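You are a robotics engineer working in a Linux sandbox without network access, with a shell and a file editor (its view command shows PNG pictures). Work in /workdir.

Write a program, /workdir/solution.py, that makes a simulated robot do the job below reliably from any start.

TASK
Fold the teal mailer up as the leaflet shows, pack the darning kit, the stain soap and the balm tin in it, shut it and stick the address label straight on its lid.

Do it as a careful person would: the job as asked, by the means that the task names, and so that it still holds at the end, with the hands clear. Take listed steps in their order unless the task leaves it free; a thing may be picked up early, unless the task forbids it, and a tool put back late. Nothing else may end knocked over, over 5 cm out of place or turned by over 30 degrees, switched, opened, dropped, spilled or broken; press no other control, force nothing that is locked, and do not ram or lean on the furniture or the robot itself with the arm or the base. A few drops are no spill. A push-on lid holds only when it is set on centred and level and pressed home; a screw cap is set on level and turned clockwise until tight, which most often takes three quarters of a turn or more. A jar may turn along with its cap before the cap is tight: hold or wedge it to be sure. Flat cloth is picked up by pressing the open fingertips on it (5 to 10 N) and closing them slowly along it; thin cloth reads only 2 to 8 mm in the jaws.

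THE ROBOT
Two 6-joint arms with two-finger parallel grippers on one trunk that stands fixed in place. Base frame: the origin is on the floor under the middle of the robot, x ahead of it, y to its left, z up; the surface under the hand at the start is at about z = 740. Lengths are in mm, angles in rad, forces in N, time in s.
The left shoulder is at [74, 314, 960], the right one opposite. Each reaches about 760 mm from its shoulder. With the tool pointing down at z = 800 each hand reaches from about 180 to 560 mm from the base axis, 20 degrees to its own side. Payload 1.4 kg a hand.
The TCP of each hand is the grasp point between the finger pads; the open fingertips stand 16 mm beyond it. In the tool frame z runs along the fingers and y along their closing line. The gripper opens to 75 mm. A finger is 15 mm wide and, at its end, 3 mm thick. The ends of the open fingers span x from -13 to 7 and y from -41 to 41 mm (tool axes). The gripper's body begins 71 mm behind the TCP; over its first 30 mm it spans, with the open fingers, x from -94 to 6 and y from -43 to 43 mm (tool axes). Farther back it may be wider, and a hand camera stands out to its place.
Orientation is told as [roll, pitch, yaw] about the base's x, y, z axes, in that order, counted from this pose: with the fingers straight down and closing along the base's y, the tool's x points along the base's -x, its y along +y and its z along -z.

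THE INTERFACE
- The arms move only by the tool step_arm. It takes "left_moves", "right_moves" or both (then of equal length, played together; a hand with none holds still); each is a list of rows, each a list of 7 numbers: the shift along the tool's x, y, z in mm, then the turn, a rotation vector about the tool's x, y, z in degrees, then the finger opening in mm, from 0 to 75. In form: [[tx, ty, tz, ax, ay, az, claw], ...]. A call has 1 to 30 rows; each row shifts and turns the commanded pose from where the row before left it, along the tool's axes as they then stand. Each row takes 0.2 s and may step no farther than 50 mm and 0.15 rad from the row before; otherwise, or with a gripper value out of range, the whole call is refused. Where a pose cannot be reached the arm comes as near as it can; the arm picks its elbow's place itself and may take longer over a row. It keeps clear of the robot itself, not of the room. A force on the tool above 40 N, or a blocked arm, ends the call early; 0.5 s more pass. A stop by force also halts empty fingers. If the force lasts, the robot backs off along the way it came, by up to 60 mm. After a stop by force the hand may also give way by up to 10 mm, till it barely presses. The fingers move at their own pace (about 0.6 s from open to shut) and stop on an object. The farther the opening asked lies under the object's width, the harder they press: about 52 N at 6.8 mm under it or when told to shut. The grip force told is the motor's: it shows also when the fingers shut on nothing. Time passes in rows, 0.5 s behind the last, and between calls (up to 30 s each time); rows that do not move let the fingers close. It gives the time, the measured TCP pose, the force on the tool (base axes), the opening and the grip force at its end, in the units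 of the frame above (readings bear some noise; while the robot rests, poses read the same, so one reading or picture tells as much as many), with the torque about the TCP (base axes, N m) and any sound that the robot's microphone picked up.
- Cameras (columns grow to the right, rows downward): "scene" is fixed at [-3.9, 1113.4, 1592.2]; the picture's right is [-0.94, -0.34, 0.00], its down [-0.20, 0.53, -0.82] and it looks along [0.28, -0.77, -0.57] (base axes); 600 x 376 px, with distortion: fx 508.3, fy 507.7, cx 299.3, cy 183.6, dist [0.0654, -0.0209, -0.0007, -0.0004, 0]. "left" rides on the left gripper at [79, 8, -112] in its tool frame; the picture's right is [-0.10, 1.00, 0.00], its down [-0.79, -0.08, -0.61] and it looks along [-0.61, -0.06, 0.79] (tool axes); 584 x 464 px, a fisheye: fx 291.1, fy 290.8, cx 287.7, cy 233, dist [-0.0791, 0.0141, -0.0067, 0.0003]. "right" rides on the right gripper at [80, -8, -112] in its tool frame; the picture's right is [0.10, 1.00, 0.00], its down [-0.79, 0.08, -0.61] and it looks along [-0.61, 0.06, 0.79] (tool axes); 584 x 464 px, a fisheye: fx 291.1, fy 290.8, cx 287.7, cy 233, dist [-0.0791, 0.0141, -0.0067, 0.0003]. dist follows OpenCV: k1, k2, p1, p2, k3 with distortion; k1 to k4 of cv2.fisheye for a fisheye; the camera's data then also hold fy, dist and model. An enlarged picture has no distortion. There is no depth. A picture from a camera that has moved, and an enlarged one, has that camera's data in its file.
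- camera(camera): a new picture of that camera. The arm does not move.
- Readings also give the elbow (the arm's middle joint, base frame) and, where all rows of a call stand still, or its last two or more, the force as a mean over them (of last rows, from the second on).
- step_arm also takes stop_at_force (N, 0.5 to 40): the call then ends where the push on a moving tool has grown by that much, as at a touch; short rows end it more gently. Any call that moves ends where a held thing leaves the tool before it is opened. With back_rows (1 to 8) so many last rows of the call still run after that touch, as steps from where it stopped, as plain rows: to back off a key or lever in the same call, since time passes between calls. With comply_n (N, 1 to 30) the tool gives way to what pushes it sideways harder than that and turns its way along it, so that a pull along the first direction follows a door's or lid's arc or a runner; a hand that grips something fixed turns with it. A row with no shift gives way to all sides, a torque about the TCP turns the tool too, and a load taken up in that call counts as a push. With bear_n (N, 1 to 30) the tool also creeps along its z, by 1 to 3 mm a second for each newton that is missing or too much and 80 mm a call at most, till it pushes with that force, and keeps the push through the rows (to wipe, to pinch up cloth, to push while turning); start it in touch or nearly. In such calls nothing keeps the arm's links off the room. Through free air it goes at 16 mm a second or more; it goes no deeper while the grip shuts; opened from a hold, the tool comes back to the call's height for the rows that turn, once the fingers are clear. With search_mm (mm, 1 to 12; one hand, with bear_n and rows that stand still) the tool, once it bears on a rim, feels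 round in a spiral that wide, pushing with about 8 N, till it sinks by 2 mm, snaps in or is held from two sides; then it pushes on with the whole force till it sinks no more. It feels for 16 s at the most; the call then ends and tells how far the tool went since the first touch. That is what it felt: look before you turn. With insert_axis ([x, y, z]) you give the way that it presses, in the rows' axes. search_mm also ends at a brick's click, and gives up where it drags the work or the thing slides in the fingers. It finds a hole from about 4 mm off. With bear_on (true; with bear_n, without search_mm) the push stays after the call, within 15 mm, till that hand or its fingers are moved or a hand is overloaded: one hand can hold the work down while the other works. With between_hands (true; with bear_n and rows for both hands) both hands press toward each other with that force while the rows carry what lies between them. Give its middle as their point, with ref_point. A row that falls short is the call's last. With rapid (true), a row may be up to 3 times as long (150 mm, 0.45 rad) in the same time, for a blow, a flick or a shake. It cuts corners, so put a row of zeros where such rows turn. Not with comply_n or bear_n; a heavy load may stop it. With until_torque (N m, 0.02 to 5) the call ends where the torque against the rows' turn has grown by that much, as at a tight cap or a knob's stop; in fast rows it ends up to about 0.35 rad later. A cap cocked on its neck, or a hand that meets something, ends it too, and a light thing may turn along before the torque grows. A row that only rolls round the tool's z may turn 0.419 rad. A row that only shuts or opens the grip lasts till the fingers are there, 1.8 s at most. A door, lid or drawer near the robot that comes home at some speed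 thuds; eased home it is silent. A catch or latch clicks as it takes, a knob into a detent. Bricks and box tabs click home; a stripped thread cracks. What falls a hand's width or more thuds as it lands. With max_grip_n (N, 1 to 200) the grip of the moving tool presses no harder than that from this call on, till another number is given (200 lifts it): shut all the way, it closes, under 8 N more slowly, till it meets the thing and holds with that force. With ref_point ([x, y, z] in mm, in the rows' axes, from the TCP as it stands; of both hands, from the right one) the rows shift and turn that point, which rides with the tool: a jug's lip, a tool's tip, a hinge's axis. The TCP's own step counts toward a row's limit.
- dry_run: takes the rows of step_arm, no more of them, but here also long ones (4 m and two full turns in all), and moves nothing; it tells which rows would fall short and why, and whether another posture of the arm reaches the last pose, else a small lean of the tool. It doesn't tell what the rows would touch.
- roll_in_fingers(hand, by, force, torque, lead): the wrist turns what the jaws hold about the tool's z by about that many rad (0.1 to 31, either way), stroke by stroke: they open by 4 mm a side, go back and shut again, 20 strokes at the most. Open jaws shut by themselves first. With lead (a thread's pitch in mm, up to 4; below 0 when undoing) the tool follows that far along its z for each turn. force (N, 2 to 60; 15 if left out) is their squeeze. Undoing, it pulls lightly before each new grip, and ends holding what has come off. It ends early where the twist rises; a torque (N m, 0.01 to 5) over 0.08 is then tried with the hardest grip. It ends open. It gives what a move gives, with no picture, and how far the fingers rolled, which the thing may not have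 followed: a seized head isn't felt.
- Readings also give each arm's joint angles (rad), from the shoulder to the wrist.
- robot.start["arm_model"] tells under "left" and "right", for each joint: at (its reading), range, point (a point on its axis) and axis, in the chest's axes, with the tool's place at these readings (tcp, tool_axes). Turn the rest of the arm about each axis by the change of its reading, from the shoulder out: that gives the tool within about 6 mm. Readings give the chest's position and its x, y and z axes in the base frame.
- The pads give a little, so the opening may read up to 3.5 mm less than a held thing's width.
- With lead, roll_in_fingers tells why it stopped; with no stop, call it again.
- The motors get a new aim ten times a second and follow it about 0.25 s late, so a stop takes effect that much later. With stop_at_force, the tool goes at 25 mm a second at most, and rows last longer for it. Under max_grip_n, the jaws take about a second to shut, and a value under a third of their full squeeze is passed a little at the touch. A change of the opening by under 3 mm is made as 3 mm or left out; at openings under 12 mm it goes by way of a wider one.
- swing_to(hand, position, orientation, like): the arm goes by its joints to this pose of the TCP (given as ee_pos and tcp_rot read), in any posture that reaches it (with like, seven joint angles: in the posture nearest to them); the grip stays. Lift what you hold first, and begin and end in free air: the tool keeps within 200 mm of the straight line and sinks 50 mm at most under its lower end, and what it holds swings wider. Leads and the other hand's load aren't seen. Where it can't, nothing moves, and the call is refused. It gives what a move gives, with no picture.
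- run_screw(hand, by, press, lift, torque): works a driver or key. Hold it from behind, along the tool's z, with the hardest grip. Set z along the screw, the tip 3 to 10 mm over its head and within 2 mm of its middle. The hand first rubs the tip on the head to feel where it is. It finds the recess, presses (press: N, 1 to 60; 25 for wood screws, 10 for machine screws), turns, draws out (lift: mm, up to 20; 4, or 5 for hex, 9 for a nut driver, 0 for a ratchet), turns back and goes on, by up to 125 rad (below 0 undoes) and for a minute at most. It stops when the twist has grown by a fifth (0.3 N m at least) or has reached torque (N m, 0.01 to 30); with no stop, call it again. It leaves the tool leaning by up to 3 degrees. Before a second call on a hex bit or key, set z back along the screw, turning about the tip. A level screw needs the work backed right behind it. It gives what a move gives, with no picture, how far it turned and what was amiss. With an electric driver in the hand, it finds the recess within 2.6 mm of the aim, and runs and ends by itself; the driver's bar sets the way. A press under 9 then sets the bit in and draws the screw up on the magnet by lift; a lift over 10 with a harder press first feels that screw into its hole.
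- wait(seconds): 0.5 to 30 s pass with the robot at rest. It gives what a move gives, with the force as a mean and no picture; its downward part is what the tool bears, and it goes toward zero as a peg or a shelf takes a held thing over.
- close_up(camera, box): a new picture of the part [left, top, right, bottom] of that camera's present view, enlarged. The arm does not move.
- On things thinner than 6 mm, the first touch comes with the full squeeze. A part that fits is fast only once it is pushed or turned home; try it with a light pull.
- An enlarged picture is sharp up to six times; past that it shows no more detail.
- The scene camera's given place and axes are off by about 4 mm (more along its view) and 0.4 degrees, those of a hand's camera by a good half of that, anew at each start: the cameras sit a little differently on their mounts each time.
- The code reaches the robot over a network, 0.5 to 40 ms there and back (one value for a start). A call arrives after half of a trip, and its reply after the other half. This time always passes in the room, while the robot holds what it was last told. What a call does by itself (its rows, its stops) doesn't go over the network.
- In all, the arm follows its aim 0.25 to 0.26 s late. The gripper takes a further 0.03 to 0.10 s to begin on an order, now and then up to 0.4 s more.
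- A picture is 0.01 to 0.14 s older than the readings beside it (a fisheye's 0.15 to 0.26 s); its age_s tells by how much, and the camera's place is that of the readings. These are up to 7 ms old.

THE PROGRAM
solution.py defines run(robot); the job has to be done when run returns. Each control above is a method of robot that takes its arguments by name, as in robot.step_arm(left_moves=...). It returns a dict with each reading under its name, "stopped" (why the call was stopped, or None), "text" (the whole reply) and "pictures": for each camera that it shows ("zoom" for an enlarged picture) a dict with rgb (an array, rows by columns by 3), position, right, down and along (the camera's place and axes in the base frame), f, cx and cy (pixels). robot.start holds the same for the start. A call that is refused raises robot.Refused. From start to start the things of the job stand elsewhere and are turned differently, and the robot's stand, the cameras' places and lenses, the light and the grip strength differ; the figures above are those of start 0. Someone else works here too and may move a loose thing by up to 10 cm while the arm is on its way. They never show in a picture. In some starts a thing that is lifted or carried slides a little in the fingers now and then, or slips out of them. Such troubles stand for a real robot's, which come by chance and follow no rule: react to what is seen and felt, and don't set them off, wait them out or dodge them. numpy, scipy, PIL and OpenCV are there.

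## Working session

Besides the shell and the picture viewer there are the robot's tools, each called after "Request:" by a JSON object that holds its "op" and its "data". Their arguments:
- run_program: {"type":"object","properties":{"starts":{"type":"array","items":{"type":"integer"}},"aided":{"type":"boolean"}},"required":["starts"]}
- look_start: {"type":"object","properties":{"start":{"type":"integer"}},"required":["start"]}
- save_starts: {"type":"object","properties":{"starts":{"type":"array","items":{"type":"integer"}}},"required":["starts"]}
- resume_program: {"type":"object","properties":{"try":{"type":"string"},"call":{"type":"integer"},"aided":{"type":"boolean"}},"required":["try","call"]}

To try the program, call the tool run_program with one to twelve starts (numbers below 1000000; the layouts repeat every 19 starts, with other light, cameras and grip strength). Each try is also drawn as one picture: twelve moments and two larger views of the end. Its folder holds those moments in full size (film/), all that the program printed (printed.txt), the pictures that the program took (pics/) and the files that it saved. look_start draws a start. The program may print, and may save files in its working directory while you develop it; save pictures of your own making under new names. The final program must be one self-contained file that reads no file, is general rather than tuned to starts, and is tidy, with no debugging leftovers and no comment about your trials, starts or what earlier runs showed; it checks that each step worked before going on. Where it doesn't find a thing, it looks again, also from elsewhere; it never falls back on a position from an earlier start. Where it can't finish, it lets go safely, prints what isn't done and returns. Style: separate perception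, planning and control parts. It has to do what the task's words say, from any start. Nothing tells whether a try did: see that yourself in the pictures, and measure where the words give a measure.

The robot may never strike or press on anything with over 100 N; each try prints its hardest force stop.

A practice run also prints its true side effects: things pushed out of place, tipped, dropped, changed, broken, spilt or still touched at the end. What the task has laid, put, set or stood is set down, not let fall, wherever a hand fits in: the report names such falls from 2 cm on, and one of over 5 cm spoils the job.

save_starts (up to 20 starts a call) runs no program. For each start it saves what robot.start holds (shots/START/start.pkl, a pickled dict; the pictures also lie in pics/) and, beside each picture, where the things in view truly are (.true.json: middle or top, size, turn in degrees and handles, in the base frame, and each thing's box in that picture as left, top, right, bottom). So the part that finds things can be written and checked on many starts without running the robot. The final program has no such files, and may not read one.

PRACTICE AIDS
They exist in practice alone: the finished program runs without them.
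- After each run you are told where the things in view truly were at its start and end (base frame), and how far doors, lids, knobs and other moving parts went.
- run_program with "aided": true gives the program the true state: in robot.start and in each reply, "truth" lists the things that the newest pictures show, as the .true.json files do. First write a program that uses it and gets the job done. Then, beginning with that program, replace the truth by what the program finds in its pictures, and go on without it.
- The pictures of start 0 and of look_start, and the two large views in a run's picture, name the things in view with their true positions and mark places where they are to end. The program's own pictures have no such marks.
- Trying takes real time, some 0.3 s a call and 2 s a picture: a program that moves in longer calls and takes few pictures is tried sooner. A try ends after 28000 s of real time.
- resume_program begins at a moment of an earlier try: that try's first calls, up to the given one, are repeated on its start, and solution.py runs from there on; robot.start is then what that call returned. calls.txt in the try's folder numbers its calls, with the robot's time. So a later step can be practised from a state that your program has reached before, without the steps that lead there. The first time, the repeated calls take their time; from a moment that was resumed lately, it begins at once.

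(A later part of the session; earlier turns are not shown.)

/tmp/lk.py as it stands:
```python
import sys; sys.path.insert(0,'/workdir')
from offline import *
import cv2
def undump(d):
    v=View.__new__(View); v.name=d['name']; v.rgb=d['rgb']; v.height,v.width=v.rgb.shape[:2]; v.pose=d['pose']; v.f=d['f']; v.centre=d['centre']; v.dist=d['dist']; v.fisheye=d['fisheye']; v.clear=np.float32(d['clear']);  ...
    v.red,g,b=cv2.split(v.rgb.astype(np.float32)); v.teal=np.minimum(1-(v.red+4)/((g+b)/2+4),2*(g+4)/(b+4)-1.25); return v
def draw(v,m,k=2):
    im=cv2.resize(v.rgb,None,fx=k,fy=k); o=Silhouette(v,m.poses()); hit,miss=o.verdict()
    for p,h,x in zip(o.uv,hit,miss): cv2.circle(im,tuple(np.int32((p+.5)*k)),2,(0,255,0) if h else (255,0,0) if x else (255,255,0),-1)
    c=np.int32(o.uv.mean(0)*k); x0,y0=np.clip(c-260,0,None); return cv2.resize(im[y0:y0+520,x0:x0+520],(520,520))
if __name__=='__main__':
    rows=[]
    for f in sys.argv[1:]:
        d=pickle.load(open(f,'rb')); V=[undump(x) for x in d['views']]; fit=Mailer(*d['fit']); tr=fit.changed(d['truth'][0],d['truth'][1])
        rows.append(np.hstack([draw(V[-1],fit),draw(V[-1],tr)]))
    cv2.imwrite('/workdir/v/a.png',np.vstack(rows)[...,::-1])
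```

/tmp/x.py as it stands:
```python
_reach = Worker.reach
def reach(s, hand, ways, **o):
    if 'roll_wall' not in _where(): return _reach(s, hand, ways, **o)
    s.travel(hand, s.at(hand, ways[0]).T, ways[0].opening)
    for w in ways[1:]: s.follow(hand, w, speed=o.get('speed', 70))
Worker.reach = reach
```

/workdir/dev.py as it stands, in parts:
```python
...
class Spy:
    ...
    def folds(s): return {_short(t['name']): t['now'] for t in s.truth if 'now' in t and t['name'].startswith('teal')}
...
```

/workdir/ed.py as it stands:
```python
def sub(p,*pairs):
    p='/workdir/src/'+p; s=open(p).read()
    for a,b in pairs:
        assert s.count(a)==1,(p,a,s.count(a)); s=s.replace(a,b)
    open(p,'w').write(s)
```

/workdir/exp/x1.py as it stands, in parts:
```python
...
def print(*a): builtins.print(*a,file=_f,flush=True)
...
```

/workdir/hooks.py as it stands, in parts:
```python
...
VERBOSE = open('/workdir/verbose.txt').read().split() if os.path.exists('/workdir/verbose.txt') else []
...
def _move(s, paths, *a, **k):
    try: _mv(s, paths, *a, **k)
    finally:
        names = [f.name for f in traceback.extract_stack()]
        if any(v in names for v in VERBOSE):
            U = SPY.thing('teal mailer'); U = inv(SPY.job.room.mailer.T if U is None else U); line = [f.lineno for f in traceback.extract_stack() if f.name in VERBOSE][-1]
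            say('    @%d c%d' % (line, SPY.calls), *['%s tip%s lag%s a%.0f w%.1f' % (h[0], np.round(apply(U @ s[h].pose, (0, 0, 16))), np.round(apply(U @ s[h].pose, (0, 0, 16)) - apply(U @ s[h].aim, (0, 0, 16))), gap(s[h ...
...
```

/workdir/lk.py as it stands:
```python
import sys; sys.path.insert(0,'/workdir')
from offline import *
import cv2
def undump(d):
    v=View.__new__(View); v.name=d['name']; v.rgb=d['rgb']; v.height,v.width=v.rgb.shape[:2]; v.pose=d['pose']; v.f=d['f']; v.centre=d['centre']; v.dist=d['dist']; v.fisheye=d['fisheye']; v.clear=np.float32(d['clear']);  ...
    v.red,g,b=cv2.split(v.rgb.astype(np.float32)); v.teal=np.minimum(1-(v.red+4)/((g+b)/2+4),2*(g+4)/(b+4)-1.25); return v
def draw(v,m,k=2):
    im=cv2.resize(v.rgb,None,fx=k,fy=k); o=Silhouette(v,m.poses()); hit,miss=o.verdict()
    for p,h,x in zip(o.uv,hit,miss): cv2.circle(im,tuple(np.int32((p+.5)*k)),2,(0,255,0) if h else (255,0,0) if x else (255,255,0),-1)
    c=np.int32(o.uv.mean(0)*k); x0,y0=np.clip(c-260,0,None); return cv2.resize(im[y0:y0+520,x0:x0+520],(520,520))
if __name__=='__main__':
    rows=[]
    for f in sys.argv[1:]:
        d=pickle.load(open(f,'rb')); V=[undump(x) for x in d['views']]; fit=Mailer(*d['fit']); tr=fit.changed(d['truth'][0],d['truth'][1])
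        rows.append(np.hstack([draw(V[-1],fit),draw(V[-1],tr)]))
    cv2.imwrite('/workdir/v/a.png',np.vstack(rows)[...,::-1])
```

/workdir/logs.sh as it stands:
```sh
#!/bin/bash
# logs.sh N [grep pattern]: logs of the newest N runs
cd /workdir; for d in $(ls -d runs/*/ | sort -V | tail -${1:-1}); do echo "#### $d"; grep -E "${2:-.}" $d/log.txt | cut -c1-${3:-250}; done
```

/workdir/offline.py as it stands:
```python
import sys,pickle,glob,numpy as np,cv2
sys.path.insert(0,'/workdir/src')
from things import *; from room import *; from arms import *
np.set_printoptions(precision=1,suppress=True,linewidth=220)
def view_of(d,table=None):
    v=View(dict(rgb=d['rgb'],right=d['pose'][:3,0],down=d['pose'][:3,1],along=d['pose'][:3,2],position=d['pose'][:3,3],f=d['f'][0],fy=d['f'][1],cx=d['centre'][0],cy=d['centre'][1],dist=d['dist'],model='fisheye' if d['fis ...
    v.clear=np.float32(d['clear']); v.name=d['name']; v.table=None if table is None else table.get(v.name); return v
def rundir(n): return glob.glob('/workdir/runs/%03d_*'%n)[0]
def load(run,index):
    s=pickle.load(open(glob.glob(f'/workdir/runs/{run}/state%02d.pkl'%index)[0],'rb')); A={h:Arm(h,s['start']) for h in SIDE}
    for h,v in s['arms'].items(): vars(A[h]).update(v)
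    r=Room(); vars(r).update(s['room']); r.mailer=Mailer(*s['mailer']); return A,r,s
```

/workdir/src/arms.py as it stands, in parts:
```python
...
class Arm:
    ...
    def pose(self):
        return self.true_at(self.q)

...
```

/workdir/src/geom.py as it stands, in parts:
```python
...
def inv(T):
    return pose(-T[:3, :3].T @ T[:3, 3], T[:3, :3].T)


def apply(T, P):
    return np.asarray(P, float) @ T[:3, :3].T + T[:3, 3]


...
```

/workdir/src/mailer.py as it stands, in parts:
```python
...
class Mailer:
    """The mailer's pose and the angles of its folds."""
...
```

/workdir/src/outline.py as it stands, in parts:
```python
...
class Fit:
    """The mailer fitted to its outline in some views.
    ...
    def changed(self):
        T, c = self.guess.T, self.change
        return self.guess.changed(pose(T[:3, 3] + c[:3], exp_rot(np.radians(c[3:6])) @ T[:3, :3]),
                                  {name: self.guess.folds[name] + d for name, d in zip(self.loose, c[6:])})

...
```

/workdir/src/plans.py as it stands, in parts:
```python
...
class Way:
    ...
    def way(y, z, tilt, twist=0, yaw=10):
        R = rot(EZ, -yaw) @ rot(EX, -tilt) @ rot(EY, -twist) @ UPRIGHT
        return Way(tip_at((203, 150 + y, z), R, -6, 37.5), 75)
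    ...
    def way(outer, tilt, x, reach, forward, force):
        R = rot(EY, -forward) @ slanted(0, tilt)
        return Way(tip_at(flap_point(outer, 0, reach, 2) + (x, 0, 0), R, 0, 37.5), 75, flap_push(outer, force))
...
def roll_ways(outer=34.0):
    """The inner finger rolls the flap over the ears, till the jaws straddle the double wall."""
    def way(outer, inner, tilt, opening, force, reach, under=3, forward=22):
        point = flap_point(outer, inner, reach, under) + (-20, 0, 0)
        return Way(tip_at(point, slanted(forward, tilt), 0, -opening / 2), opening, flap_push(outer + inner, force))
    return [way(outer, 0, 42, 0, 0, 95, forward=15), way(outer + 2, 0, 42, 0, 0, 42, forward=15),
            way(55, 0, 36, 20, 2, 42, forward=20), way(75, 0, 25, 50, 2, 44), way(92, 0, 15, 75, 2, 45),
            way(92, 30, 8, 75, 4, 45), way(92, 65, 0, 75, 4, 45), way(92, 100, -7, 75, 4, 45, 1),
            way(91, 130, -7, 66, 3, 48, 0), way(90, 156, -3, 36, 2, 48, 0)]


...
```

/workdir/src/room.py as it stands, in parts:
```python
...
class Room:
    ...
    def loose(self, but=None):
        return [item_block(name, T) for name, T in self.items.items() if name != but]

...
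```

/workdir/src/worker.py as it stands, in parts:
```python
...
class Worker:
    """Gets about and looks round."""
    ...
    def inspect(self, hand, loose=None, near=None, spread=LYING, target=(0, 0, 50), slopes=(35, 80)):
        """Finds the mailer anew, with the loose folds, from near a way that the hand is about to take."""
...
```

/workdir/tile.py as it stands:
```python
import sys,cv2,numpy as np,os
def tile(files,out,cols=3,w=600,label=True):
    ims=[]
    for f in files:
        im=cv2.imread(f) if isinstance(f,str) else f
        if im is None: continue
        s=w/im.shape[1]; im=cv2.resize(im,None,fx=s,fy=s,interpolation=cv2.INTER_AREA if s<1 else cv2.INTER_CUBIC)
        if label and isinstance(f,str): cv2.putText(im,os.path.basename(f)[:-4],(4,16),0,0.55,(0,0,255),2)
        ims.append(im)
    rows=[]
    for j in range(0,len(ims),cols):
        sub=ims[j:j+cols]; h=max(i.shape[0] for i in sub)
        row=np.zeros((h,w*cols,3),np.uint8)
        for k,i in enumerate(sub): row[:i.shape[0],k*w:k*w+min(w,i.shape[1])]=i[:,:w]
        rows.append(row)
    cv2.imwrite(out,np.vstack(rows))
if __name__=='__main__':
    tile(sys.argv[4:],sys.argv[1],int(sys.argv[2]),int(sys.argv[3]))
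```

Request:
{"op": "resume_program", "data": {"try": "115_start11", "call": 154, "aided": true}}

```text
start 11: the program ran to its end; ended at 342 s after 12 calls; force stops 0; side effects: care parcel front is still touched; care parcel left side is still touched; care parcel left inner is still touched; picture: runs/117_start11/film.png
truly, at the start (base frame, mm): teal mailer middle [428.0, -69.0, 741.0], turned -76.0 degrees; darning kit middle [644.0, 237.0, 748.0], turned -69.0 degrees; teal mailer inside top [432.0, -68.0, 743.0], turned -76.0 degrees; stain soap middle [404.0, 330.0, 748.0], turned 71.0 degrees; balm tin middle [552.0, 347.0, 748.0], turned -132.0 degrees; address label middle [348.0, -375.0, 815.0], turned -108.0 degrees; teal mailer left inner wall middle [376.0, 137.0, 741.0], turned to 0.0 degrees (shut 90.0, open 0.0); teal mailer front wall middle [333.0, -93.0, 741.0], turned to 0.0 degrees (shut 90.0, open 0.0); teal mailer left wall top middle [385.0, 101.0, 741.0], turned to 0.0 degrees (shut 90.0, open 0.0); teal mailer right front ear middle [366.0, -217.0, 741.0], turned to -0.0 degrees (shut 90.0, open 0.0); teal mailer left outer wall middle [394.0, 65.0, 741.0], turned to 0.0 degrees (shut 90.0, open 0.0); teal mailer left front ear middle [303.0, 32.0, 741.0], turned to -0.0 degrees (shut 90.0, open 0.0); teal mailer right outer wall middle [462.0, -202.0, 741.0], turned to 0.0 degrees (shut 90.0, open 0.0); teal mailer left back ear middle [490.0, 80.0, 741.0], turned to 0.0 degrees (shut 90.0, open 0.0); teal mailer right wall top middle [471.0, -238.0, 741.0], turned to 0.0 degrees (shut 90.0, open 0.0); teal mailer right inner wall middle [480.0, -274.0, 741.0], turned to 0.0 degrees (shut 90.0, open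 0.0)
truly, at the end (base frame, mm): teal mailer middle [420.0, 10.0, 741.0], turned -96.0 degrees; darning kit middle [644.0, 237.0, 748.0], turned -69.0 degrees; teal mailer inside top [424.0, 10.0, 743.0], turned -96.0 degrees; stain soap middle [475.0, 433.0, 748.0], turned 18.0 degrees; balm tin middle [552.0, 347.0, 748.0], turned -132.0 degrees; address label middle [348.0, -375.0, 815.0], turned -108.0 degrees; teal mailer left front ear middle [396.0, 113.0, 774.0], turned to 89.9 degrees (shut 90.0, open 0.0); teal mailer left inner wall middle [430.0, 106.0, 779.0], turned to 116.6 degrees (shut 90.0, open 0.0); teal mailer left outer wall middle [431.0, 112.0, 776.0], turned to 90.3 degrees (shut 90.0, open 0.0); teal mailer left wall top middle [431.0, 109.0, 811.0], turned to 63.2 degrees (shut 90.0, open 0.0); teal mailer right front ear middle [344.0, -111.0, 774.0], turned to 1.0 degrees (shut 90.0, open 0.0); teal mailer left back ear middle [466.0, 106.0, 774.0], turned to 89.9 degrees (shut 90.0, open 0.0); teal mailer front wall middle [357.0, 17.0, 775.0], turned to 91.3 degrees (shut 90.0, open 0.0); teal mailer right outer wall middle [405.0, -127.0, 742.0], turned to 0.6 degrees (shut 90.0, open 0.0); teal mailer right wall top middle [401.0, -164.0, 742.0], turned to 0.6 degrees (shut 90.0, open 0.0); teal mailer left lid wing middle [501.0, 119.0, 873.0], turned to -8.1 degrees (shut 90.0, open 0.0)
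truly, parts that move: teal mailer left inner wall turns from 90 (shut) to 0 (open) degrees: 0 at the start, 0 to 116.6 on the way, 116.6 at the end; teal mailer front wall turns from 90 (shut) to 0 (open) degrees: 0 at the start, 0 to 92.1 on the way, 91.3 at the end; teal mailer left wall top turns from 90 (shut) to 0 (open) degrees: 0 at the start, 0 to 68 on the way, 63.2 at the end; teal mailer right front ear turns from 90 (shut) to 0 (open) degrees: -0 at the start, -0 to 2 on the way, 1 at the end; teal mailer left outer wall turns from 90 (shut) to 0 (open) degrees: 0 at the start, -0.2 to 90.3 on the way, 90.3 at the end; teal mailer left front ear turns from 90 (shut) to 0 (open) degrees: -0 at the start, -0 to 144.4 on the way, 89.9 at the end; teal mailer right outer wall turns from 90 (shut) to 0 (open) degrees: 0 at the start, 0 to 2.1 on the way, 0.6 at the end; teal mailer left back ear turns from 90 (shut) to 0 (open) degrees: 0 at the start, -77.3 to 143.9 on the way, 89.9 at the end
```

```bash
cd /workdir && ./logs.sh 1 . 170 | grep -v 'held thing' | head -32
```

```text
#### runs/117_start11/
== 8 roll_wall('left',) call 154 t=324 TRUE 411,10,-6 t0 F92 B90 lw-8 rbe-34
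    @2235 c156 l tip[-18. 201.  67.] lag[1. 0. 4.] a0 w0.0 411,10,-6 t0 F92 lfe90 lbe86 lw-8 lo40
    @2235 c157 l tip[-18. 173.  95.] lag[ 1. -7.  6.] a2 w20.1 411,10,-6 t0 F92 lfe90 lbe87 lw-8 lo58 lt2
    @2235 c158 l tip[-19. 152. 108.] lag[ 0. -6.  3.] a2 w50.0 411,10,-6 t0 F92 lfe89 lbe89 lw-8 lo76 lt3 li2
    @2235 c159 l tip[-20. 132. 113.] lag[-1. -5.  1.] a2 w74.8 411,10,-6 t0 F92 lfe90 lbe90 lw-8 lo90 lt5 li4
    @2235 c160 l tip[-21. 111. 111.] lag[-1. -3. -1.] a1 w74.8 411,10,-6 t0 F92 lfe90 lbe90 lw-8 lo90 lt20 li14
    @2235 c161 l tip[-21.  91.  95.] lag[-2. -2. -3.] a1 w74.8 411,10,-6 t0 F92 lfe90 lbe90 lw-8 lo90 lt52 li14
    @2235 c162 l tip[-21.  86.  75.] lag[-1.  1.  3.] a0 w74.8 411,10,-6 t0 F92 lfe90 lbe90 lw-8 lo90 lt66 li28
    @2235 c163 l tip[-20.  93.  52.] lag[-0.  4.  6.] a1 w66.0 411,10,-6 t0 F91 lfe90 lbe90 lw-8 lo90 lt68 li59
    @2235 c164 l tip[-17.  91.  35.] lag[2. 0. 6.] a1 w36.4 411,10,-6 t0 F91 lfe90 lbe90 lw-8 lo90 lt68 li84
    @2236 c165 l tip[-18.  97.  33.] lag[2. 2. 0.] a1 w8.2 411,10,-6 t0 F91 lfe90 lbe90 lw-8 lo90 lt63 li116
== END call 165 t=342 cpu 0 TRUE 411,10,-6 t0 F91 lfe90 lbe90 lw-8 lo90 lt63 li117
```

```bash
cd /workdir && cat > /tmp/e.py <<'EOF'
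from ed import sub
sub('plans.py',
 ('''            way(92, 30, 8, 75, 4, 45), way(92, 65, 0, 75, 4, 45), way(92, 100, -7, 75, 4, 45, 1),
            way(91, 130, -7, 66, 3, 48, 0), way(90, 156, -3, 36, 2, 48, 0)]''',
  '''            way(92, 30, 8, 75, 4, 44), way(92, 65, 0, 75, 5, 34), way(92, 100, -7, 75, 8, 28, 0),
            way(91, 130, -7, 66, 4, 44, 0), way(90, 156, -3, 36, 2, 48, 0)]'''))
EOF
PYTHONPATH=/workdir python3 /tmp/e.py; sed -i 's/^LAST = .*/LAST = 9/' hooks.py; python3 build.py dev
```

```text
2741 lines
```

Request:
{"op": "resume_program", "data": {"try": "115_start11", "call": 154, "aided": true}}

```text
start 11: the program ran to its end; ended at 337 s after 14 calls; force stops 0; side effects: care parcel front is still touched; care parcel left inner is still touched; picture: runs/118_start11/film.png
truly, at the start (base frame, mm): teal mailer middle [428.0, -69.0, 741.0], turned -76.0 degrees; darning kit middle [644.0, 237.0, 748.0], turned -69.0 degrees; teal mailer inside top [432.0, -68.0, 743.0], turned -76.0 degrees; stain soap middle [404.0, 330.0, 748.0], turned 71.0 degrees; balm tin middle [552.0, 347.0, 748.0], turned -132.0 degrees; address label middle [348.0, -375.0, 815.0], turned -108.0 degrees; teal mailer left inner wall middle [376.0, 137.0, 741.0], turned to 0.0 degrees (shut 90.0, open 0.0); teal mailer front wall middle [333.0, -93.0, 741.0], turned to 0.0 degrees (shut 90.0, open 0.0); teal mailer left wall top middle [385.0, 101.0, 741.0], turned to 0.0 degrees (shut 90.0, open 0.0); teal mailer right front ear middle [366.0, -217.0, 741.0], turned to -0.0 degrees (shut 90.0, open 0.0); teal mailer left outer wall middle [394.0, 65.0, 741.0], turned to 0.0 degrees (shut 90.0, open 0.0); teal mailer left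 front ear middle [303.0, 32.0, 741.0], turned to -0.0 degrees (shut 90.0, open 0.0); teal mailer right outer wall middle [462.0, -202.0, 741.0], turned to 0.0 degrees (shut 90.0, open 0.0); teal mailer left back ear middle [490.0, 80.0, 741.0], turned to 0.0 degrees (shut 90.0, open 0.0); teal mailer right wall top middle [471.0, -238.0, 741.0], turned to 0.0 degrees (shut 90.0, open 0.0); teal mailer right inner wall middle [480.0, -274.0, 741.0], turned to 0.0 degrees (shut 90.0, open 0.0)
truly, at the end (base frame, mm): teal mailer middle [420.0, 10.0, 741.0], turned -96.0 degrees; darning kit middle [644.0, 237.0, 748.0], turned -69.0 degrees; teal mailer inside top [424.0, 10.0, 743.0], turned -96.0 degrees; stain soap middle [475.0, 433.0, 748.0], turned 18.0 degrees; balm tin middle [552.0, 347.0, 748.0], turned -132.0 degrees; address label middle [348.0, -375.0, 815.0], turned -108.0 degrees; teal mailer left inner wall middle [427.0, 78.0, 811.0], turned to 12.5 degrees (shut 90.0, open 0.0); teal mailer left wall top middle [431.0, 114.0, 810.0], turned to 82.0 degrees (shut 90.0, open 0.0); teal mailer right front ear middle [344.0, -111.0, 774.0], turned to 1.0 degrees (shut 90.0, open 0.0); teal mailer left front ear middle [397.0, 113.0, 773.0], turned to 89.9 degrees (shut 90.0, open 0.0); teal mailer left outer wall middle [431.0, 115.0, 776.0], turned to 85.6 degrees (shut 90.0, open 0.0); teal mailer front wall middle [357.0, 17.0, 775.0], turned to 92.1 degrees (shut 90.0, open 0.0); teal mailer left back ear middle [466.0, 106.0, 774.0], turned to 89.3 degrees (shut 90.0, open 0.0); teal mailer right outer wall middle [405.0, -127.0, 742.0], turned to 0.6 degrees (shut 90.0, open 0.0); teal mailer left lid wing middle [501.0, 119.0, 873.0], turned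 to -8.1 degrees (shut 90.0, open 0.0); teal mailer right wall top middle [401.0, -164.0, 742.0], turned to 0.6 degrees (shut 90.0, open 0.0)
truly, parts that move: teal mailer left inner wall turns from 90 (shut) to 0 (open) degrees: 0 at the start, 0 to 14.3 on the way, 12.5 at the end; teal mailer front wall turns from 90 (shut) to 0 (open) degrees: 0 at the start, 0 to 92.1 on the way, 92.1 at the end; teal mailer left wall top turns from 90 (shut) to 0 (open) degrees: 0 at the start, 0 to 82 on the way, 82 at the end; teal mailer right front ear turns from 90 (shut) to 0 (open) degrees: -0 at the start, -0 to 1 on the way, 1 at the end; teal mailer left outer wall turns from 90 (shut) to 0 (open) degrees: 0 at the start, 0 to 90.3 on the way, 85.6 at the end; teal mailer left front ear turns from 90 (shut) to 0 (open) degrees: -0 at the start, -0 to 89.9 on the way, 89.9 at the end; teal mailer right outer wall turns from 90 (shut) to 0 (open) degrees: 0 at the start, 0 to 0.6 on the way, 0.6 at the end; teal mailer left back ear turns from 90 (shut) to 0 (open) degrees: 0 at the start, 0 to 89.9 on the way, 89.3 at the end
```

```bash
cd /workdir && ./logs.sh 1 . 170 | grep -v 'held thing' | sed -E 's/ [0-9]+,-?[0-9]+,-?[0-9]+ t0//; s/lfe90 lbe90 //; s/lw-8 //' | sed -n '5,32p'
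```

```text
    @2235 c158 l tip[-19. 152. 109.] lag[ 0. -6.  3.] a2 w50.0 F92 B90 lfe89 lbe89 lo76 li2
    @2235 c159 l tip[-20. 132. 113.] lag[-1. -5.  1.] a2 w74.8 F92 B90 lo90 li4
    @2235 c160 l tip[-21. 110. 111.] lag[-1. -4. -1.] a1 w74.8 F92 B90 lo90 li14
    @2235 c161 l tip[-22.  93.  90.] lag[ -2. -10.  -3.] a3 w74.8 F92 lo90 li14
    @2235 c162 l tip[-26. 100.  76.] lag[-6. -3.  1.] a2 w74.8 F92 lfe90 lbe89 lo86 li13
    @2235 c163 l tip[-24.  97.  75.] lag[-4.  5. 26.] a1 w65.6 F92 lfe90 lbe89 lo86 li13
    @2235 c164 l tip[-23.  84.  71.] lag[-3. -7. 41.] a2 w35.7 F92 lfe90 lbe89 lo86 li14
    @2236 c165 l tip[-16.  82.  71.] lag[  3. -12.  39.] a3 w0.0 F92 lfe90 lbe89 lo86 li12
FAIL Trouble('the left wall does not close') [('roll_wall', 2243)] call 165 TRUE F92 lfe90 lbe89 lo86 li12
```

```bash
cd /workdir && ls runs/118_start11/pics | tail -8; python3 tile.py v/a.png 3 560 $(ls runs/118_start11/pics/*.png | tail -3)
```

```text
201_zoom.json
201_zoom.png
202_left.json
202_left.png
203_right.json
203_right.png
```

View /workdir/v/a.png

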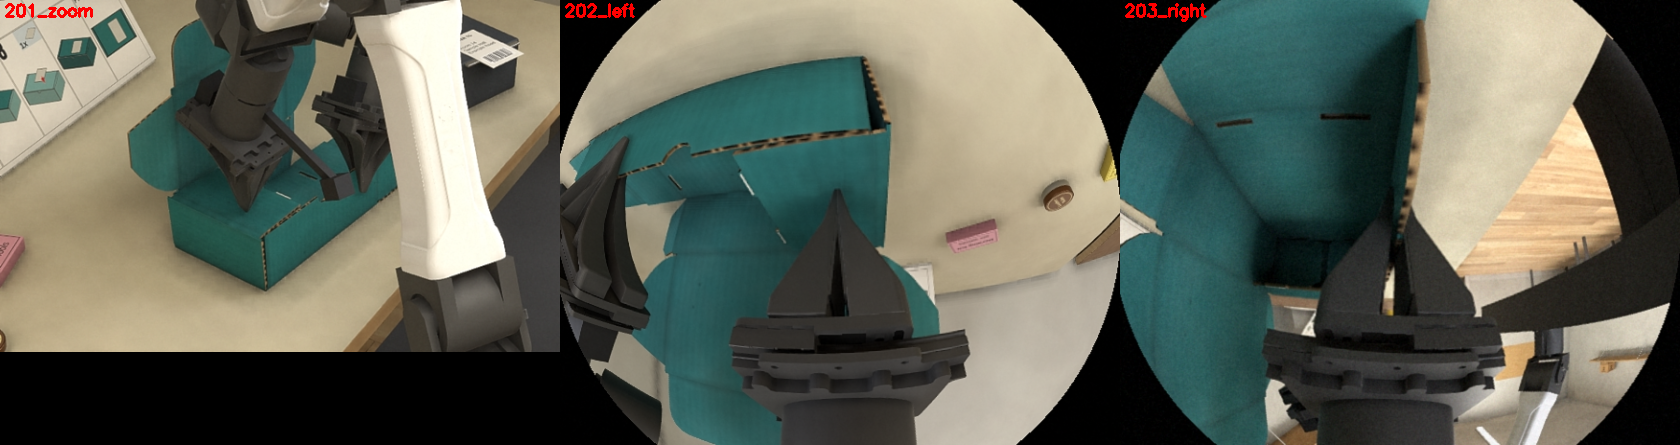

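```bash
cd /workdir && sed -i 's/^FRONT_HELD = .*/FRONT_HELD = 91.5/' src/plans.py && python3 build.py dev && grep -H '== 5' runs/115_start{8,11,12,13,15}/log.txt | cut -c1-80
```

```text
2741 lines
runs/115_start8/log.txt:== 5 raise_front_wall call 123 t=253 TRUE 404,4,29 t0 B1
runs/115_start11/log.txt:== 5 raise_front_wall call 113 t=221 TRUE 408,6,32 t0 B
runs/115_start12/log.txt:== 5 raise_front_wall call 122 t=231 TRUE 405,8,32 t0 B
runs/115_start13/log.txt:== 5 raise_front_wall call 131 t=275 TRUE 406,5,30 t0 B
runs/115_start15/log.txt:== 5 raise_front_wall call 121 t=231 TRUE 403,5,27 t0 B
```

Request:
{"op": "resume_program", "data": {"try": "115_start11", "call": 113, "aided": true}}

```text
start 11: the program ran to its end; ended at 360 s after 61 calls; force stops 0; side effects: care parcel front is still touched; care parcel left front ear is still touched; picture: runs/119_start11/film.png
truly, at the start (base frame, mm): teal mailer middle [428.0, -69.0, 741.0], turned -76.0 degrees; darning kit middle [644.0, 237.0, 748.0], turned -69.0 degrees; teal mailer inside top [432.0, -68.0, 743.0], turned -76.0 degrees; stain soap middle [404.0, 330.0, 748.0], turned 71.0 degrees; balm tin middle [552.0, 347.0, 748.0], turned -132.0 degrees; address label middle [348.0, -375.0, 815.0], turned -108.0 degrees; teal mailer left inner wall middle [376.0, 137.0, 741.0], turned to 0.0 degrees (shut 90.0, open 0.0); teal mailer front wall middle [333.0, -93.0, 741.0], turned to 0.0 degrees (shut 90.0, open 0.0); teal mailer left wall top middle [385.0, 101.0, 741.0], turned to 0.0 degrees (shut 90.0, open 0.0); teal mailer right front ear middle [366.0, -217.0, 741.0], turned to -0.0 degrees (shut 90.0, open 0.0); teal mailer left outer wall middle [394.0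, 65.0, 741.0], turned to 0.0 degrees (shut 90.0, open 0.0); teal mailer left front ear middle [303.0, 32.0, 741.0], turned to -0.0 degrees (shut 90.0, open 0.0); teal mailer right outer wall middle [462.0, -202.0, 741.0], turned to 0.0 degrees (shut 90.0, open 0.0); teal mailer left back ear middle [490.0, 80.0, 741.0], turned to 0.0 degrees (shut 90.0, open 0.0); teal mailer right wall top middle [471.0, -238.0, 741.0], turned to 0.0 degrees (shut 90.0, open 0.0); teal mailer right inner wall middle [480.0, -274.0, 741.0], turned to 0.0 degrees (shut 90.0, open 0.0)
truly, at the end (base frame, mm): teal mailer middle [414.0, 1.0, 742.0], turned -98.0 degrees; darning kit middle [644.0, 237.0, 748.0], turned -69.0 degrees; teal mailer inside top [418.0, 1.0, 743.0], turned -98.0 degrees; stain soap middle [475.0, 433.0, 748.0], turned 18.0 degrees; balm tin middle [552.0, 347.0, 748.0], turned -132.0 degrees; address label middle [348.0, -375.0, 815.0], turned -108.0 degrees; teal mailer left front ear middle [394.0, 105.0, 773.0], turned to 90.7 degrees (shut 90.0, open 0.0); teal mailer right front ear middle [333.0, -117.0, 774.0], turned to 1.0 degrees (shut 90.0, open 0.0); teal mailer left outer wall middle [434.0, 137.0, 742.0], turned to -0.0 degrees (shut 90.0, open 0.0); teal mailer front wall middle [352.0, 10.0, 775.0], turned to 92.0 degrees (shut 90.0, open 0.0); teal mailer left wall top middle [439.0, 174.0, 744.0], turned to 35.5 degrees (shut 90.0, open 0.0); teal mailer right outer wall middle [394.0, -135.0, 742.0], turned to 0.6 degrees (shut 90.0, open 0.0); teal mailer left back ear middle [496.0, 119.0, 775.0], turned to 9.6 degrees (shut 90.0, open 0.0); teal mailer left inner wall middle [443.0, 203.0, 765.0], turned to 0.4 degrees (shut 90.0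, open 0.0); teal mailer right wall top middle [388.0, -172.0, 742.0], turned to 0.6 degrees (shut 90.0, open 0.0); teal mailer back wall middle [482.0, -9.0, 775.0], turned to 81.1 degrees (shut 90.0, open 0.0)
truly, parts that move: teal mailer left inner wall turns from 90 (shut) to 0 (open) degrees: 0 at the start, -0.6 to 14 on the way, 0.4 at the end; teal mailer front wall turns from 90 (shut) to 0 (open) degrees: 0 at the start, 0 to 92.1 on the way, 92 at the end; teal mailer left wall top turns from 90 (shut) to 0 (open) degrees: 0 at the start, 0 to 40.8 on the way, 35.5 at the end; teal mailer right front ear turns from 90 (shut) to 0 (open) degrees: -0 at the start, -0 to 2 on the way, 1 at the end; teal mailer left outer wall turns from 90 (shut) to 0 (open) degrees: 0 at the start, -0.2 to 3.7 on the way, -0 at the end; teal mailer left front ear turns from 90 (shut) to 0 (open) degrees: -0 at the start, -0 to 154.7 on the way, 90.7 at the end; teal mailer right outer wall turns from 90 (shut) to 0 (open) degrees: 0 at the start, 0 to 2.1 on the way, 0.6 at the end; teal mailer left back ear turns from 90 (shut) to 0 (open) degrees: 0 at the start, -77.3 to 42.5 on the way, 9.6 at the end
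```

```bash
cd /workdir && cat > v.sh <<'EOF'
#!/bin/bash
# v.sh K from-pattern lines: compact verbose logs
cd /workdir; for d in $(ls -d runs/*/ | sort -V | tail -${1:-1}); do echo "#### $d"; sed -n "/${2:-.}/,\$p" $d/log.txt | grep -v 'held thing' | sed -E 's/ [0-9]+,-?[0-9]+,-?[0-9]+ t0//; s/ (lfe|lbe|rfe|rbe)(89|90)//g; s/ lw-[0-9]+//; s/ 14<inspect.*//; s/ _move.*<_run_code.*//; s/ +/ /g' | cut -c1-${4:-150} | head -${3:-30}; done
EOF
chmod +x v.sh; ./v.sh 1 '== 7'
```

```text
#### runs/119_start11/
== 7 raise_flap('left',) call 148 t=320 TRUE F92 lfe92 lbe10
 weak c158 v1 sup 0.78 [0.5 1.1 0.2]
 weak c160 v2 sup 0.77 [0.4 0.8 0.2]
 fit6 c160 v2 sup 0.77 n333 err [-0.1 -0.3 1.1] -1 F95~1/92 B82~1/81 L-2~1/? lo24~3/? lt1~4/36 li1~4/-1
== 8 roll_wall('left',) call 159 t=343 TRUE F92 B81 lfe92 lt36
 @2235 c162 l tip[-15. 217. 35.] lag[1. 1. 0.] a1 w0.0 F92 B81 lfe92 lbe10 lt41 li2
 @2235 c163 l tip[-17. 173. 96.] lag[-0. -9. 6.] a2 w19.7 F92 lfe92 lbe10 lt36
 @2235 c164 l tip[-18. 152. 109.] lag[-1. -9. 3.] a2 w49.6 F92 lfe92 lbe10 lt36
 @2235 c165 l tip[-19. 131. 114.] lag[-1. -9. 1.] a3 w74.5 F92 lfe92 lbe10 lt36
 @2235 c166 l tip[-24. 103. 108.] lag[ -6. -14. -3.] a3 w74.5 F92 lfe92 lbe10 lt36
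 @2235 c167 l tip[-29. 99. 84.] lag[-11. -6. -10.] a3 w74.5 F92 lfe92 lbe10 lt36
 @2235 c168 l tip[-45. 121. 55.] lag[-26. 16. -20.] a6 w74.5 F92 lfe92 lbe10 lt36
 @2235 c169 l tip[-32. 114. 43.] lag[-14. 20. -7.] a5 w66.0 F92 lfe92 lbe10 lt36
 @2235 c170 l tip[-23. 104. 29.] lag[-4. 11. -1.] a3 w36.0 F92 B81 lfe92 lbe10 lt36
 @2236 c171 l tip[-23. 98. 26.] lag[-5. 1. -6.] a1 w2.0 F92 B81 lfe91 lbe10 lt36
FAIL Trouble('the left wall does not close') [('roll_wall', 2243)] call 171 TRUE F92 B81 lfe91 lbe10 lt36
```

```bash
cd /workdir && ./logs.sh 1 . 210 | head -16 | sed -E 's/<_run.*//'; echo; sed -n '/== 5/,/== 6/p' runs/115_start11/log.txt | cut -c1-210 | sed -E 's/<_run.*//'; grep -n FRONT_HELD solution.py
```

```text
#### runs/119_start11/
== 5 raise_front_wall call 113 t=221 TRUE 408,6,32 t0 B104 lbe-44 lw2
   weak c116 v1 sup 0.93 [0.7 1.1 0.3]
  fit1 c118 v2 sup 0.95 n396 err [-1.5 -0.2  0.8] 1 B78~1/76 L-4~2/-2 lbe-38~1/-35 rbe-40~2/? 14<inspect:1972<raise_front_wall:215
  pinch right 3.4 True
== 6 fold_ears('left',) call 128 t=264 TRUE 411,11,-5 t0 F87 B94 rbe-33
  fit2 c130 v1 sup 0.97 n299 err [-0.3 -2.8  0.6] -1 F87~3/87 B94~1/94 L-2~1/? lbe-35~2/? 14<inspect:1972<inspect_held:2187<in
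  fit3 c137 v1 sup 0.97 n290 err [0.5 0.2 0.7] 0 F87~3/86 B94~1/93 L-2~1/? lfe82~25/92 14<inspect:1972<inspect_held:2187<in
  fit4 c144 v1 sup 0.85 n202 err [1.  0.6 0.8] 0 F94~1/92 B95~1/? L-1~1/? lbe82~25/10 14<inspect:1972<inspect_held:2187<in
  fit5 c149 v1 sup 0.87 n227 err [ 1.1 -1.   0.3] 0 F94~3/92 B95~1/? L-1~1/? lbe82~25/10 14<inspect:1972<inspect_held:2191<in
== 7 raise_flap('left',) call 148 t=320 TRUE 397,-1,-9 t0 F92 lfe92 lbe10 lw-8
   weak c158 v1 sup 0.78 [0.5 1.1 0.2]
   weak c160 v2 sup 0.77 [0.4 0.8 0.2]
  fit6 c160 v2 sup 0.77 n333 err [-0.1 -0.3  1.1] -1 F95~1/92 B82~1/81 L-2~1/? lo24~3/? lt1~4/36 li1~4/-1 14<inspect:1972<inspect_held:2187<in
== 8 roll_wall('left',) call 159 t=343 TRUE 405,1,-8 t0 F92 B81 lfe92 lw-8 lt36
    @2235 c162 l tip[-15. 217.  35.] lag[1. 1. 0.] a1 w0.0 405,1,-8 t0 F92 B81 lfe92 lbe10 lt41 li2

== 5 raise_front_wall call 113 t=221 TRUE 408,6,32 t0 B104 lbe-44 lw2
   weak c116 v1 sup 0.94 [0.7 1.1 0.3]
  fit7 c118 v2 sup 0.95 n390 err [-1.8 -0.3  0.8] 1 B79~1/76 L-4~2/-2 lbe-37~1/-35 rbe-39~2/? 14<inspect:1972<raise_front_wall:215
   STOP call 121 stopped in row 5 (right hand): the held thing left the tool; the commanded pose is now the measured one [] _move:42<pinch:1928<_pinch:30<raise_front_wall:2155
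  pinch right 2.0 True
   STOP call 125 stopped in row 3 (left hand): the held thing left the tool; the commanded pose is now the measured one [] _move:42<raise_front_wall:2167
== 6 fold_ears('left',) call 130 t=261 TRUE 415,13,-5 t0 F92 B90 rbe-34
1117:FRONT_HELD = 91.5
1511:        'left': Stage((400, 10, -6), *side_scenes('left', holding(front_way(FRONT_HELD), 14), WALLS_UP)),
2170:        self.follow('right', front_way(FRONT_HELD, push=(0, 0, -8)), turn=20)
```

```bash
cd /workdir && cat > /tmp/x.py <<'EOF'
_follow = Worker.follow
def follow(s, hand, ways, **o):
    if not isinstance(ways, list) or not any(f.name in VERBOSE for f in traceback.extract_stack()): return _follow(s, hand, ways, **o)
    for w in ways[:-1]: _follow(s, hand, w, **{k: v for k, v in o.items() if k != 'rest'})
    _follow(s, hand, ways[-1], **o)
Worker.follow = follow
EOF
echo fold_ears > verbose.txt; sed -i 's/^LAST = .*/LAST = 6/' hooks.py; sed -n '136,146p' runs/119_start11/calls.txt; python3 - <<'EOF'
import json,glob
print(sorted(glob.glob('/workdir/runs/119_start11/*'))[:40])
EOF
```

```text
136 287.3 s step_arm
137 287.3 s camera
138 288.8 s step_arm
139 290.7 s step_arm
140 296.3 s step_arm
141 304.8 s wait
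142 308.0 s step_arm
143 310.2 s step_arm
144 310.3 s camera
145 313.5 s step_arm
146 315.0 s step_arm
['/workdir/runs/119_start11/calls.txt', '/workdir/runs/119_start11/film', '/workdir/runs/119_start11/film.png', '/workdir/runs/119_start11/log.txt', '/workdir/runs/119_start11/look116.pkl', '/workdir/runs/119_start11/look118.pkl', '/workdir/runs/119_start11/look130.pkl', '/workdir/runs/119_start11/look137.pkl', '/workdir/runs/119_start11/look144.pkl', '/workdir/runs/119_start11/look149.pkl', '/workdir/runs/119_start11/look158.pkl', '/workdir/runs/119_start11/look160.pkl', '/workdir/runs/119_start11/pics', '/workdir/runs/119_start11/printed.txt', '/workdir/runs/119_start11/solution.py', '/workdir/runs/119_start11/state05.pkl', '/workdir/runs/119_start11/state06.pkl', '/workdir/runs/119_start11/state07.pkl', '/workdir/runs/119_start11/state08.pkl']
```

Request:
{"op": "resume_program", "data": {"try": "119_start11", "call": 128, "aided": true}}

```text
start 11: the program ran to its end; ended at 334 s after 47 calls; force stops 0; side effects: care parcel front is still touched; picture: runs/120_start11/film.png
truly, at the start (base frame, mm): teal mailer middle [428.0, -69.0, 741.0], turned -76.0 degrees; darning kit middle [644.0, 237.0, 748.0], turned -69.0 degrees; teal mailer inside top [432.0, -68.0, 743.0], turned -76.0 degrees; stain soap middle [404.0, 330.0, 748.0], turned 71.0 degrees; balm tin middle [552.0, 347.0, 748.0], turned -132.0 degrees; address label middle [348.0, -375.0, 815.0], turned -108.0 degrees; teal mailer left inner wall middle [376.0, 137.0, 741.0], turned to 0.0 degrees (shut 90.0, open 0.0); teal mailer front wall middle [333.0, -93.0, 741.0], turned to 0.0 degrees (shut 90.0, open 0.0); teal mailer left wall top middle [385.0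, 101.0, 741.0], turned to 0.0 degrees (shut 90.0, open 0.0); teal mailer right front ear middle [366.0, -217.0, 741.0], turned to -0.0 degrees (shut 90.0, open 0.0); teal mailer left outer wall middle [394.0, 65.0, 741.0], turned to 0.0 degrees (shut 90.0, open 0.0); teal mailer left front ear middle [303.0, 32.0, 741.0], turned to -0.0 degrees (shut 90.0, open 0.0); teal mailer right outer wall middle [462.0, -202.0, 741.0], turned to 0.0 degrees (shut 90.0, open 0.0); teal mailer left back ear middle [490.0, 80.0, 741.0], turned to 0.0 degrees (shut 90.0, open 0.0); teal mailer right wall top middle [471.0, -238.0, 741.0], turned to 0.0 degrees (shut 90.0, open 0.0); teal mailer right inner wall middle [480.0, -274.0, 741.0], turned to 0.0 degrees (shut 90.0, open 0.0)
truly, at the end (base frame, mm): teal mailer middle [404.0, -1.0, 741.0], turned -98.0 degrees; teal mailer inside top [408.0, -2.0, 743.0], turned -98.0 degrees; stain soap middle [475.0, 433.0, 748.0], turned 18.0 degrees; balm tin middle [552.0, 347.0, 748.0], turned -132.0 degrees; address label middle [348.0, -375.0, 815.0], turned -108.0 degrees; teal mailer right front ear middle [324.0, -119.0, 774.0], turned to 1.0 degrees (shut 90.0, open 0.0); teal mailer front wall middle [342.0, 8.0, 775.0], turned to 91.5 degrees (shut 90.0, open 0.0); teal mailer right outer wall middle [384.0, -137.0, 742.0], turned to 0.0 degrees (shut 90.0, open 0.0); teal mailer left inner wall middle [435.0, 208.0, 742.0], turned to 0.0 degrees (shut 90.0, open 0.0); teal mailer left wall top middle [430.0, 172.0, 742.0], turned to 0.2 degrees (shut 90.0, open 0.0); teal mailer right wall top middle [379.0, -174.0, 742.0], turned to 0.6 degrees (shut 90.0, open 0.0); teal mailer left outer wall middle [424.0, 135.0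, 741.0], turned to -0.0 degrees (shut 90.0, open 0.0); teal mailer left lid wing middle [477.0, 107.0, 873.0], turned to -8.4 degrees (shut 90.0, open 0.0); teal mailer left front ear middle [385.0, 102.0, 773.0], turned to 91.9 degrees (shut 90.0, open 0.0); teal mailer left back ear middle [479.0, 118.0, 774.0], turned to 9.5 degrees (shut 90.0, open 0.0); teal mailer back wall middle [464.0, -10.0, 776.0], turned to 95.1 degrees (shut 90.0, open 0.0)
truly, parts that move: teal mailer left inner wall turns from 90 (shut) to 0 (open) degrees: 0 at the start, 0 to 0 on the way, 0 at the end; teal mailer front wall turns from 90 (shut) to 0 (open) degrees: 0 at the start, 0 to 92.1 on the way, 91.5 at the end; teal mailer left wall top turns from 90 (shut) to 0 (open) degrees: 0 at the start, 0 to 0.3 on the way, 0.2 at the end; teal mailer right front ear turns from 90 (shut) to 0 (open) degrees: -0 at the start, -0 to 1 on the way, 1 at the end; teal mailer left outer wall turns from 90 (shut) to 0 (open) degrees: 0 at the start, -0.2 to 0.7 on the way, -0 at the end; teal mailer left front ear turns from 90 (shut) to 0 (open) degrees: -0 at the start, -0 to 155 on the way, 91.9 at the end; teal mailer right outer wall turns from 90 (shut) to 0 (open) degrees: 0 at the start, 0 to 0.6 on the way, 0 at the end; teal mailer left back ear turns from 90 (shut) to 0 (open) degrees: 0 at the start, -43.7 to 42.5 on the way, 9.5 at the end
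```

```bash
cd /workdir && ./logs.sh 1 . 150 | sed -E 's/<_run.*//; s/ t0//; s/ +/ /g; s/ w0.0//; s/ lw-8//' | tail -24
```

```text
 @2205 c146 l tip[-35. 127. 12.] lag[-1. -2. -3.] a0 412,7,-7 F86 lfe92 lbe-35
 @2205 c147 l tip[-41. 185. 67.] lag[-4. -2. -3.] a1 412,7,-7 F86 B94 lfe92
 fit2 c149 v1 sup 0.97 n292 err [0.6 0.4 1.1] 0 F87~3/86 B94~1/94 L-1~1/? lfe82~25/92 14<inspect:1972<inspect_held:2187<in
 @2202 c151 l tip[136. 194. 28.] lag[-2. 3. 2.] a0 412,7,-7 F86 B94 lbe-35 rbe-33
 @2202 c152 l tip[132. 136. 8.] lag[-3. 0. -5.] a1 412,7,-7 F86 B94 lbe-35
 @2203 c153 l tip[104. 138. 12.] lag[ 3. -1. -1.] a1 411,7,-7 F86 lfe92 lbe-28
 @2203 c154 l tip[ 75. 143. 12.] lag[ 3. -1. -1.] a0 411,7,-7 F86 lfe92
 @2203 c155 l tip[ 64. 144. 16.] lag[3. 1. 3.] a1 411,7,-7 F86 lfe92 lbe7
 @2203 c156 l tip[ 61. 140. 12.] lag[ 7. 3. -1.] a2 408,7,-5 F87 lfe92 lbe14
 @2203 c157 l tip[ 55. 136. 14.] lag[ 8. 4. -0.] a2 406,7,-5 F88 lfe92 lbe22
 @2203 c158 l tip[ 57. 122. 15.] lag[13. 6. 1.] a3 402,8,-3 F89 lfe92 lbe32
 @2203 c159 l tip[ 62. 109. 14.] lag[18. 8. -0.] a4 396,6,-3 F90 lfe92 lbe38
 @2203 c160 l tip[71. 95. 19.] lag[21. 10. 4.] a5 393,3,-3 F91 B95 lfe92 lbe28
 @2203 c161 l tip[77. 89. 21.] lag[16. 9. 7.] a3 389,-3,-4 F91 B94 lfe92 lbe33
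 @2203 c162 l tip[81. 87. 19.] lag[12. 8. 4.] a3 387,-7,-6 F92 B93 lfe92 lbe42
 @2205 c164 l tip[79. 85. 20.] lag[12. -1. 4.] a3 380,-4,-2 F92 B94 lfe92 lbe36
 @2205 c165 l tip[ 70. 101. 16.] lag[ 8. -1. 2.] a2 379,-3,-2 F92 B95 lfe92 lbe21
 @2205 c166 l tip[ 66. 120. 16.] lag[ 2. -2. 1.] a1 380,-4,-2 F92 lfe92 lbe17
 @2205 c167 l tip[ 69. 141. 16.] lag[ 0. -1. 1.] a0 381,-5,-3 F92 lfe92 lbe10
 @2205 c168 l tip[ 72. 197. 68.] lag[-3. -2. -3.] a0 381,-5,-3 F92 B96 lbe10
 fit3 c170 v1 sup 0.84 n200 err [1.5 1. 0.9] -1 F94~1/92 B95~1/96 L-0~1/? lbe82~25/10 14<inspect:1972<inspect_held:2187<in
 @2207 c172 r tip[-63. -67. 15.] lag[-5. -7. -0.] a1 w3.1 394,-1,-8 F92 B95 lfe92 rbe-33
 fit4 c175 v1 sup 0.86 n201 err [ 0.7 -0.6 0.5] -1 F94~3/92 B95~1/? L-1~1/? lbe82~25/10 14<inspect:1972<inspect_held:2191<in
== END call 174 t=334 cpu 2 TRUE 395,-1,-8 F92 lfe92 lbe10
```

```bash
cd /workdir && cat > /tmp/t.py <<'EOF'
import sys; sys.path.insert(0,'/workdir')
from lk import *
for f in sorted(glob.glob('runs/120_start11/look*.pkl')+glob.glob('runs/115_start1[234]/look*.pkl')+glob.glob('runs/111_start[35]/look*.pkl')):
    d=pickle.load(open(f,'rb')); ears=[k for k,v in d['loose'].items() if v==25 and 'ear' in k]
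    if not ears: continue
    V=[undump(x) for x in d['views']]; m=Mailer(*d['fit']); n=ears[0]; out=[]
    for a in (82,55,30,5):
        fit=Fit(V,m.changed(folds={n:a}),d['spread'],d['loose']|{n:15}); out.append('%d:%.0f(%.0f~%.0f)'%(a,fit.hits.sum()-fit.misses.sum(),fit.mailer.folds[n],fit.doubt[6+fit.loose.index(n)]))
    print(f[5:],n,d['truth'][1].get(n),*out,'eye',apply(inv(m.T),V[-1].pose[:3,3]).round())
EOF
python3 /tmp/t.py
```

```text
111_start3/look232.pkl left front ear 91.0 82:303(82~15) 55:303(55~15) 30:304(29~15) 5:313(-1~2) eye [-149.  258.  236.]
111_start3/look239.pkl left back ear 88.7 82:261(82~15) 55:277(55~15) 30:260(31~15) 5:255(5~15) eye [-85. 265. 196.]
111_start3/look283.pkl right front ear None 82:287(82~15) 55:285(55~15) 30:291(29~15) 5:295(-2~2) eye [-162. -289.  225.]
111_start3/look290.pkl right back ear None 82:244(82~15) 55:239(55~15) 30:232(30~15) 5:221(5~15) eye [ -80. -276.  211.]
111_start5/look168.pkl left front ear 95.7 82:294(82~15) 55:295(54~15) 30:296(29~15) 5:304(-1~2) eye [-155.  257.  229.]
111_start5/look175.pkl left back ear 90.8 82:185(82~15) 55:182(55~15) 30:166(31~15) 5:167(5~15) eye [-93. 263. 189.]
111_start5/look232.pkl right front ear None 82:257(82~15) 55:256(55~15) 30:259(29~15) 5:268(-1~2) eye [-121. -299.  227.]
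111_start5/look239.pkl right back ear None 82:236(82~15) 55:236(55~15) 30:234(31~15) 5:226(5~15) eye [ -85. -272.  208.]
115_start12/look146.pkl left front ear 68.1 82:300(82~15) 55:298(55~15) 30:301(29~15) 5:310(-1~2) eye [-167.  256.  234.]
115_start12/look153.pkl left back ear 90.8 82:271(82~15) 55:273(55~15) 30:248(31~15) 5:245(5~15) eye [-88. 257. 193.]
115_start13/look155.pkl left front ear 86.0 82:305(82~15) 55:305(54~15) 30:305(27~14) 5:317(-1~2) eye [-152.  263.  240.]
115_start13/look162.pkl left back ear 87.4 82:270(82~15) 55:267(55~15) 30:258(31~15) 5:255(5~15) eye [-89. 269. 200.]
115_start14/look179.pkl left front ear 86.9 82:314(82~15) 55:314(55~15) 30:315(29~15) 5:323(-1~2) eye [-147.  264.  235.]
115_start14/look186.pkl left back ear 85.2 82:274(82~15) 55:273(55~15) 30:267(31~15) 5:263(5~15) eye [-90. 270. 194.]
115_start14/look229.pkl right front ear None 82:276(82~15) 55:275(55~15) 30:279(29~15) 5:287(-2~2) eye [-159. -285.  221.]
115_start14/look236.pkl right back ear None 82:239(82~15) 55:237(55~15) 30:225(31~15) 5:225(5~15) eye [ -80. -272.  205.]
120_start11/look149.pkl left front ear 92.1 82:293(82~15) 55:293(55~15) 30:293(29~15) 5:301(-1~2) eye [-154.  259.  237.]
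120_start11/look170.pkl left back ear 9.6 82:174(82~15) 55:176(55~15) 30:172(30~15) 5:205(12~1) eye [-45. 284. 196.]
120_start11/look175.pkl left back ear 9.5 82:183(82~15) 55:179(55~15) 30:203(13~2) 5:203(12~2) eye [-96. 275. 196.]
```

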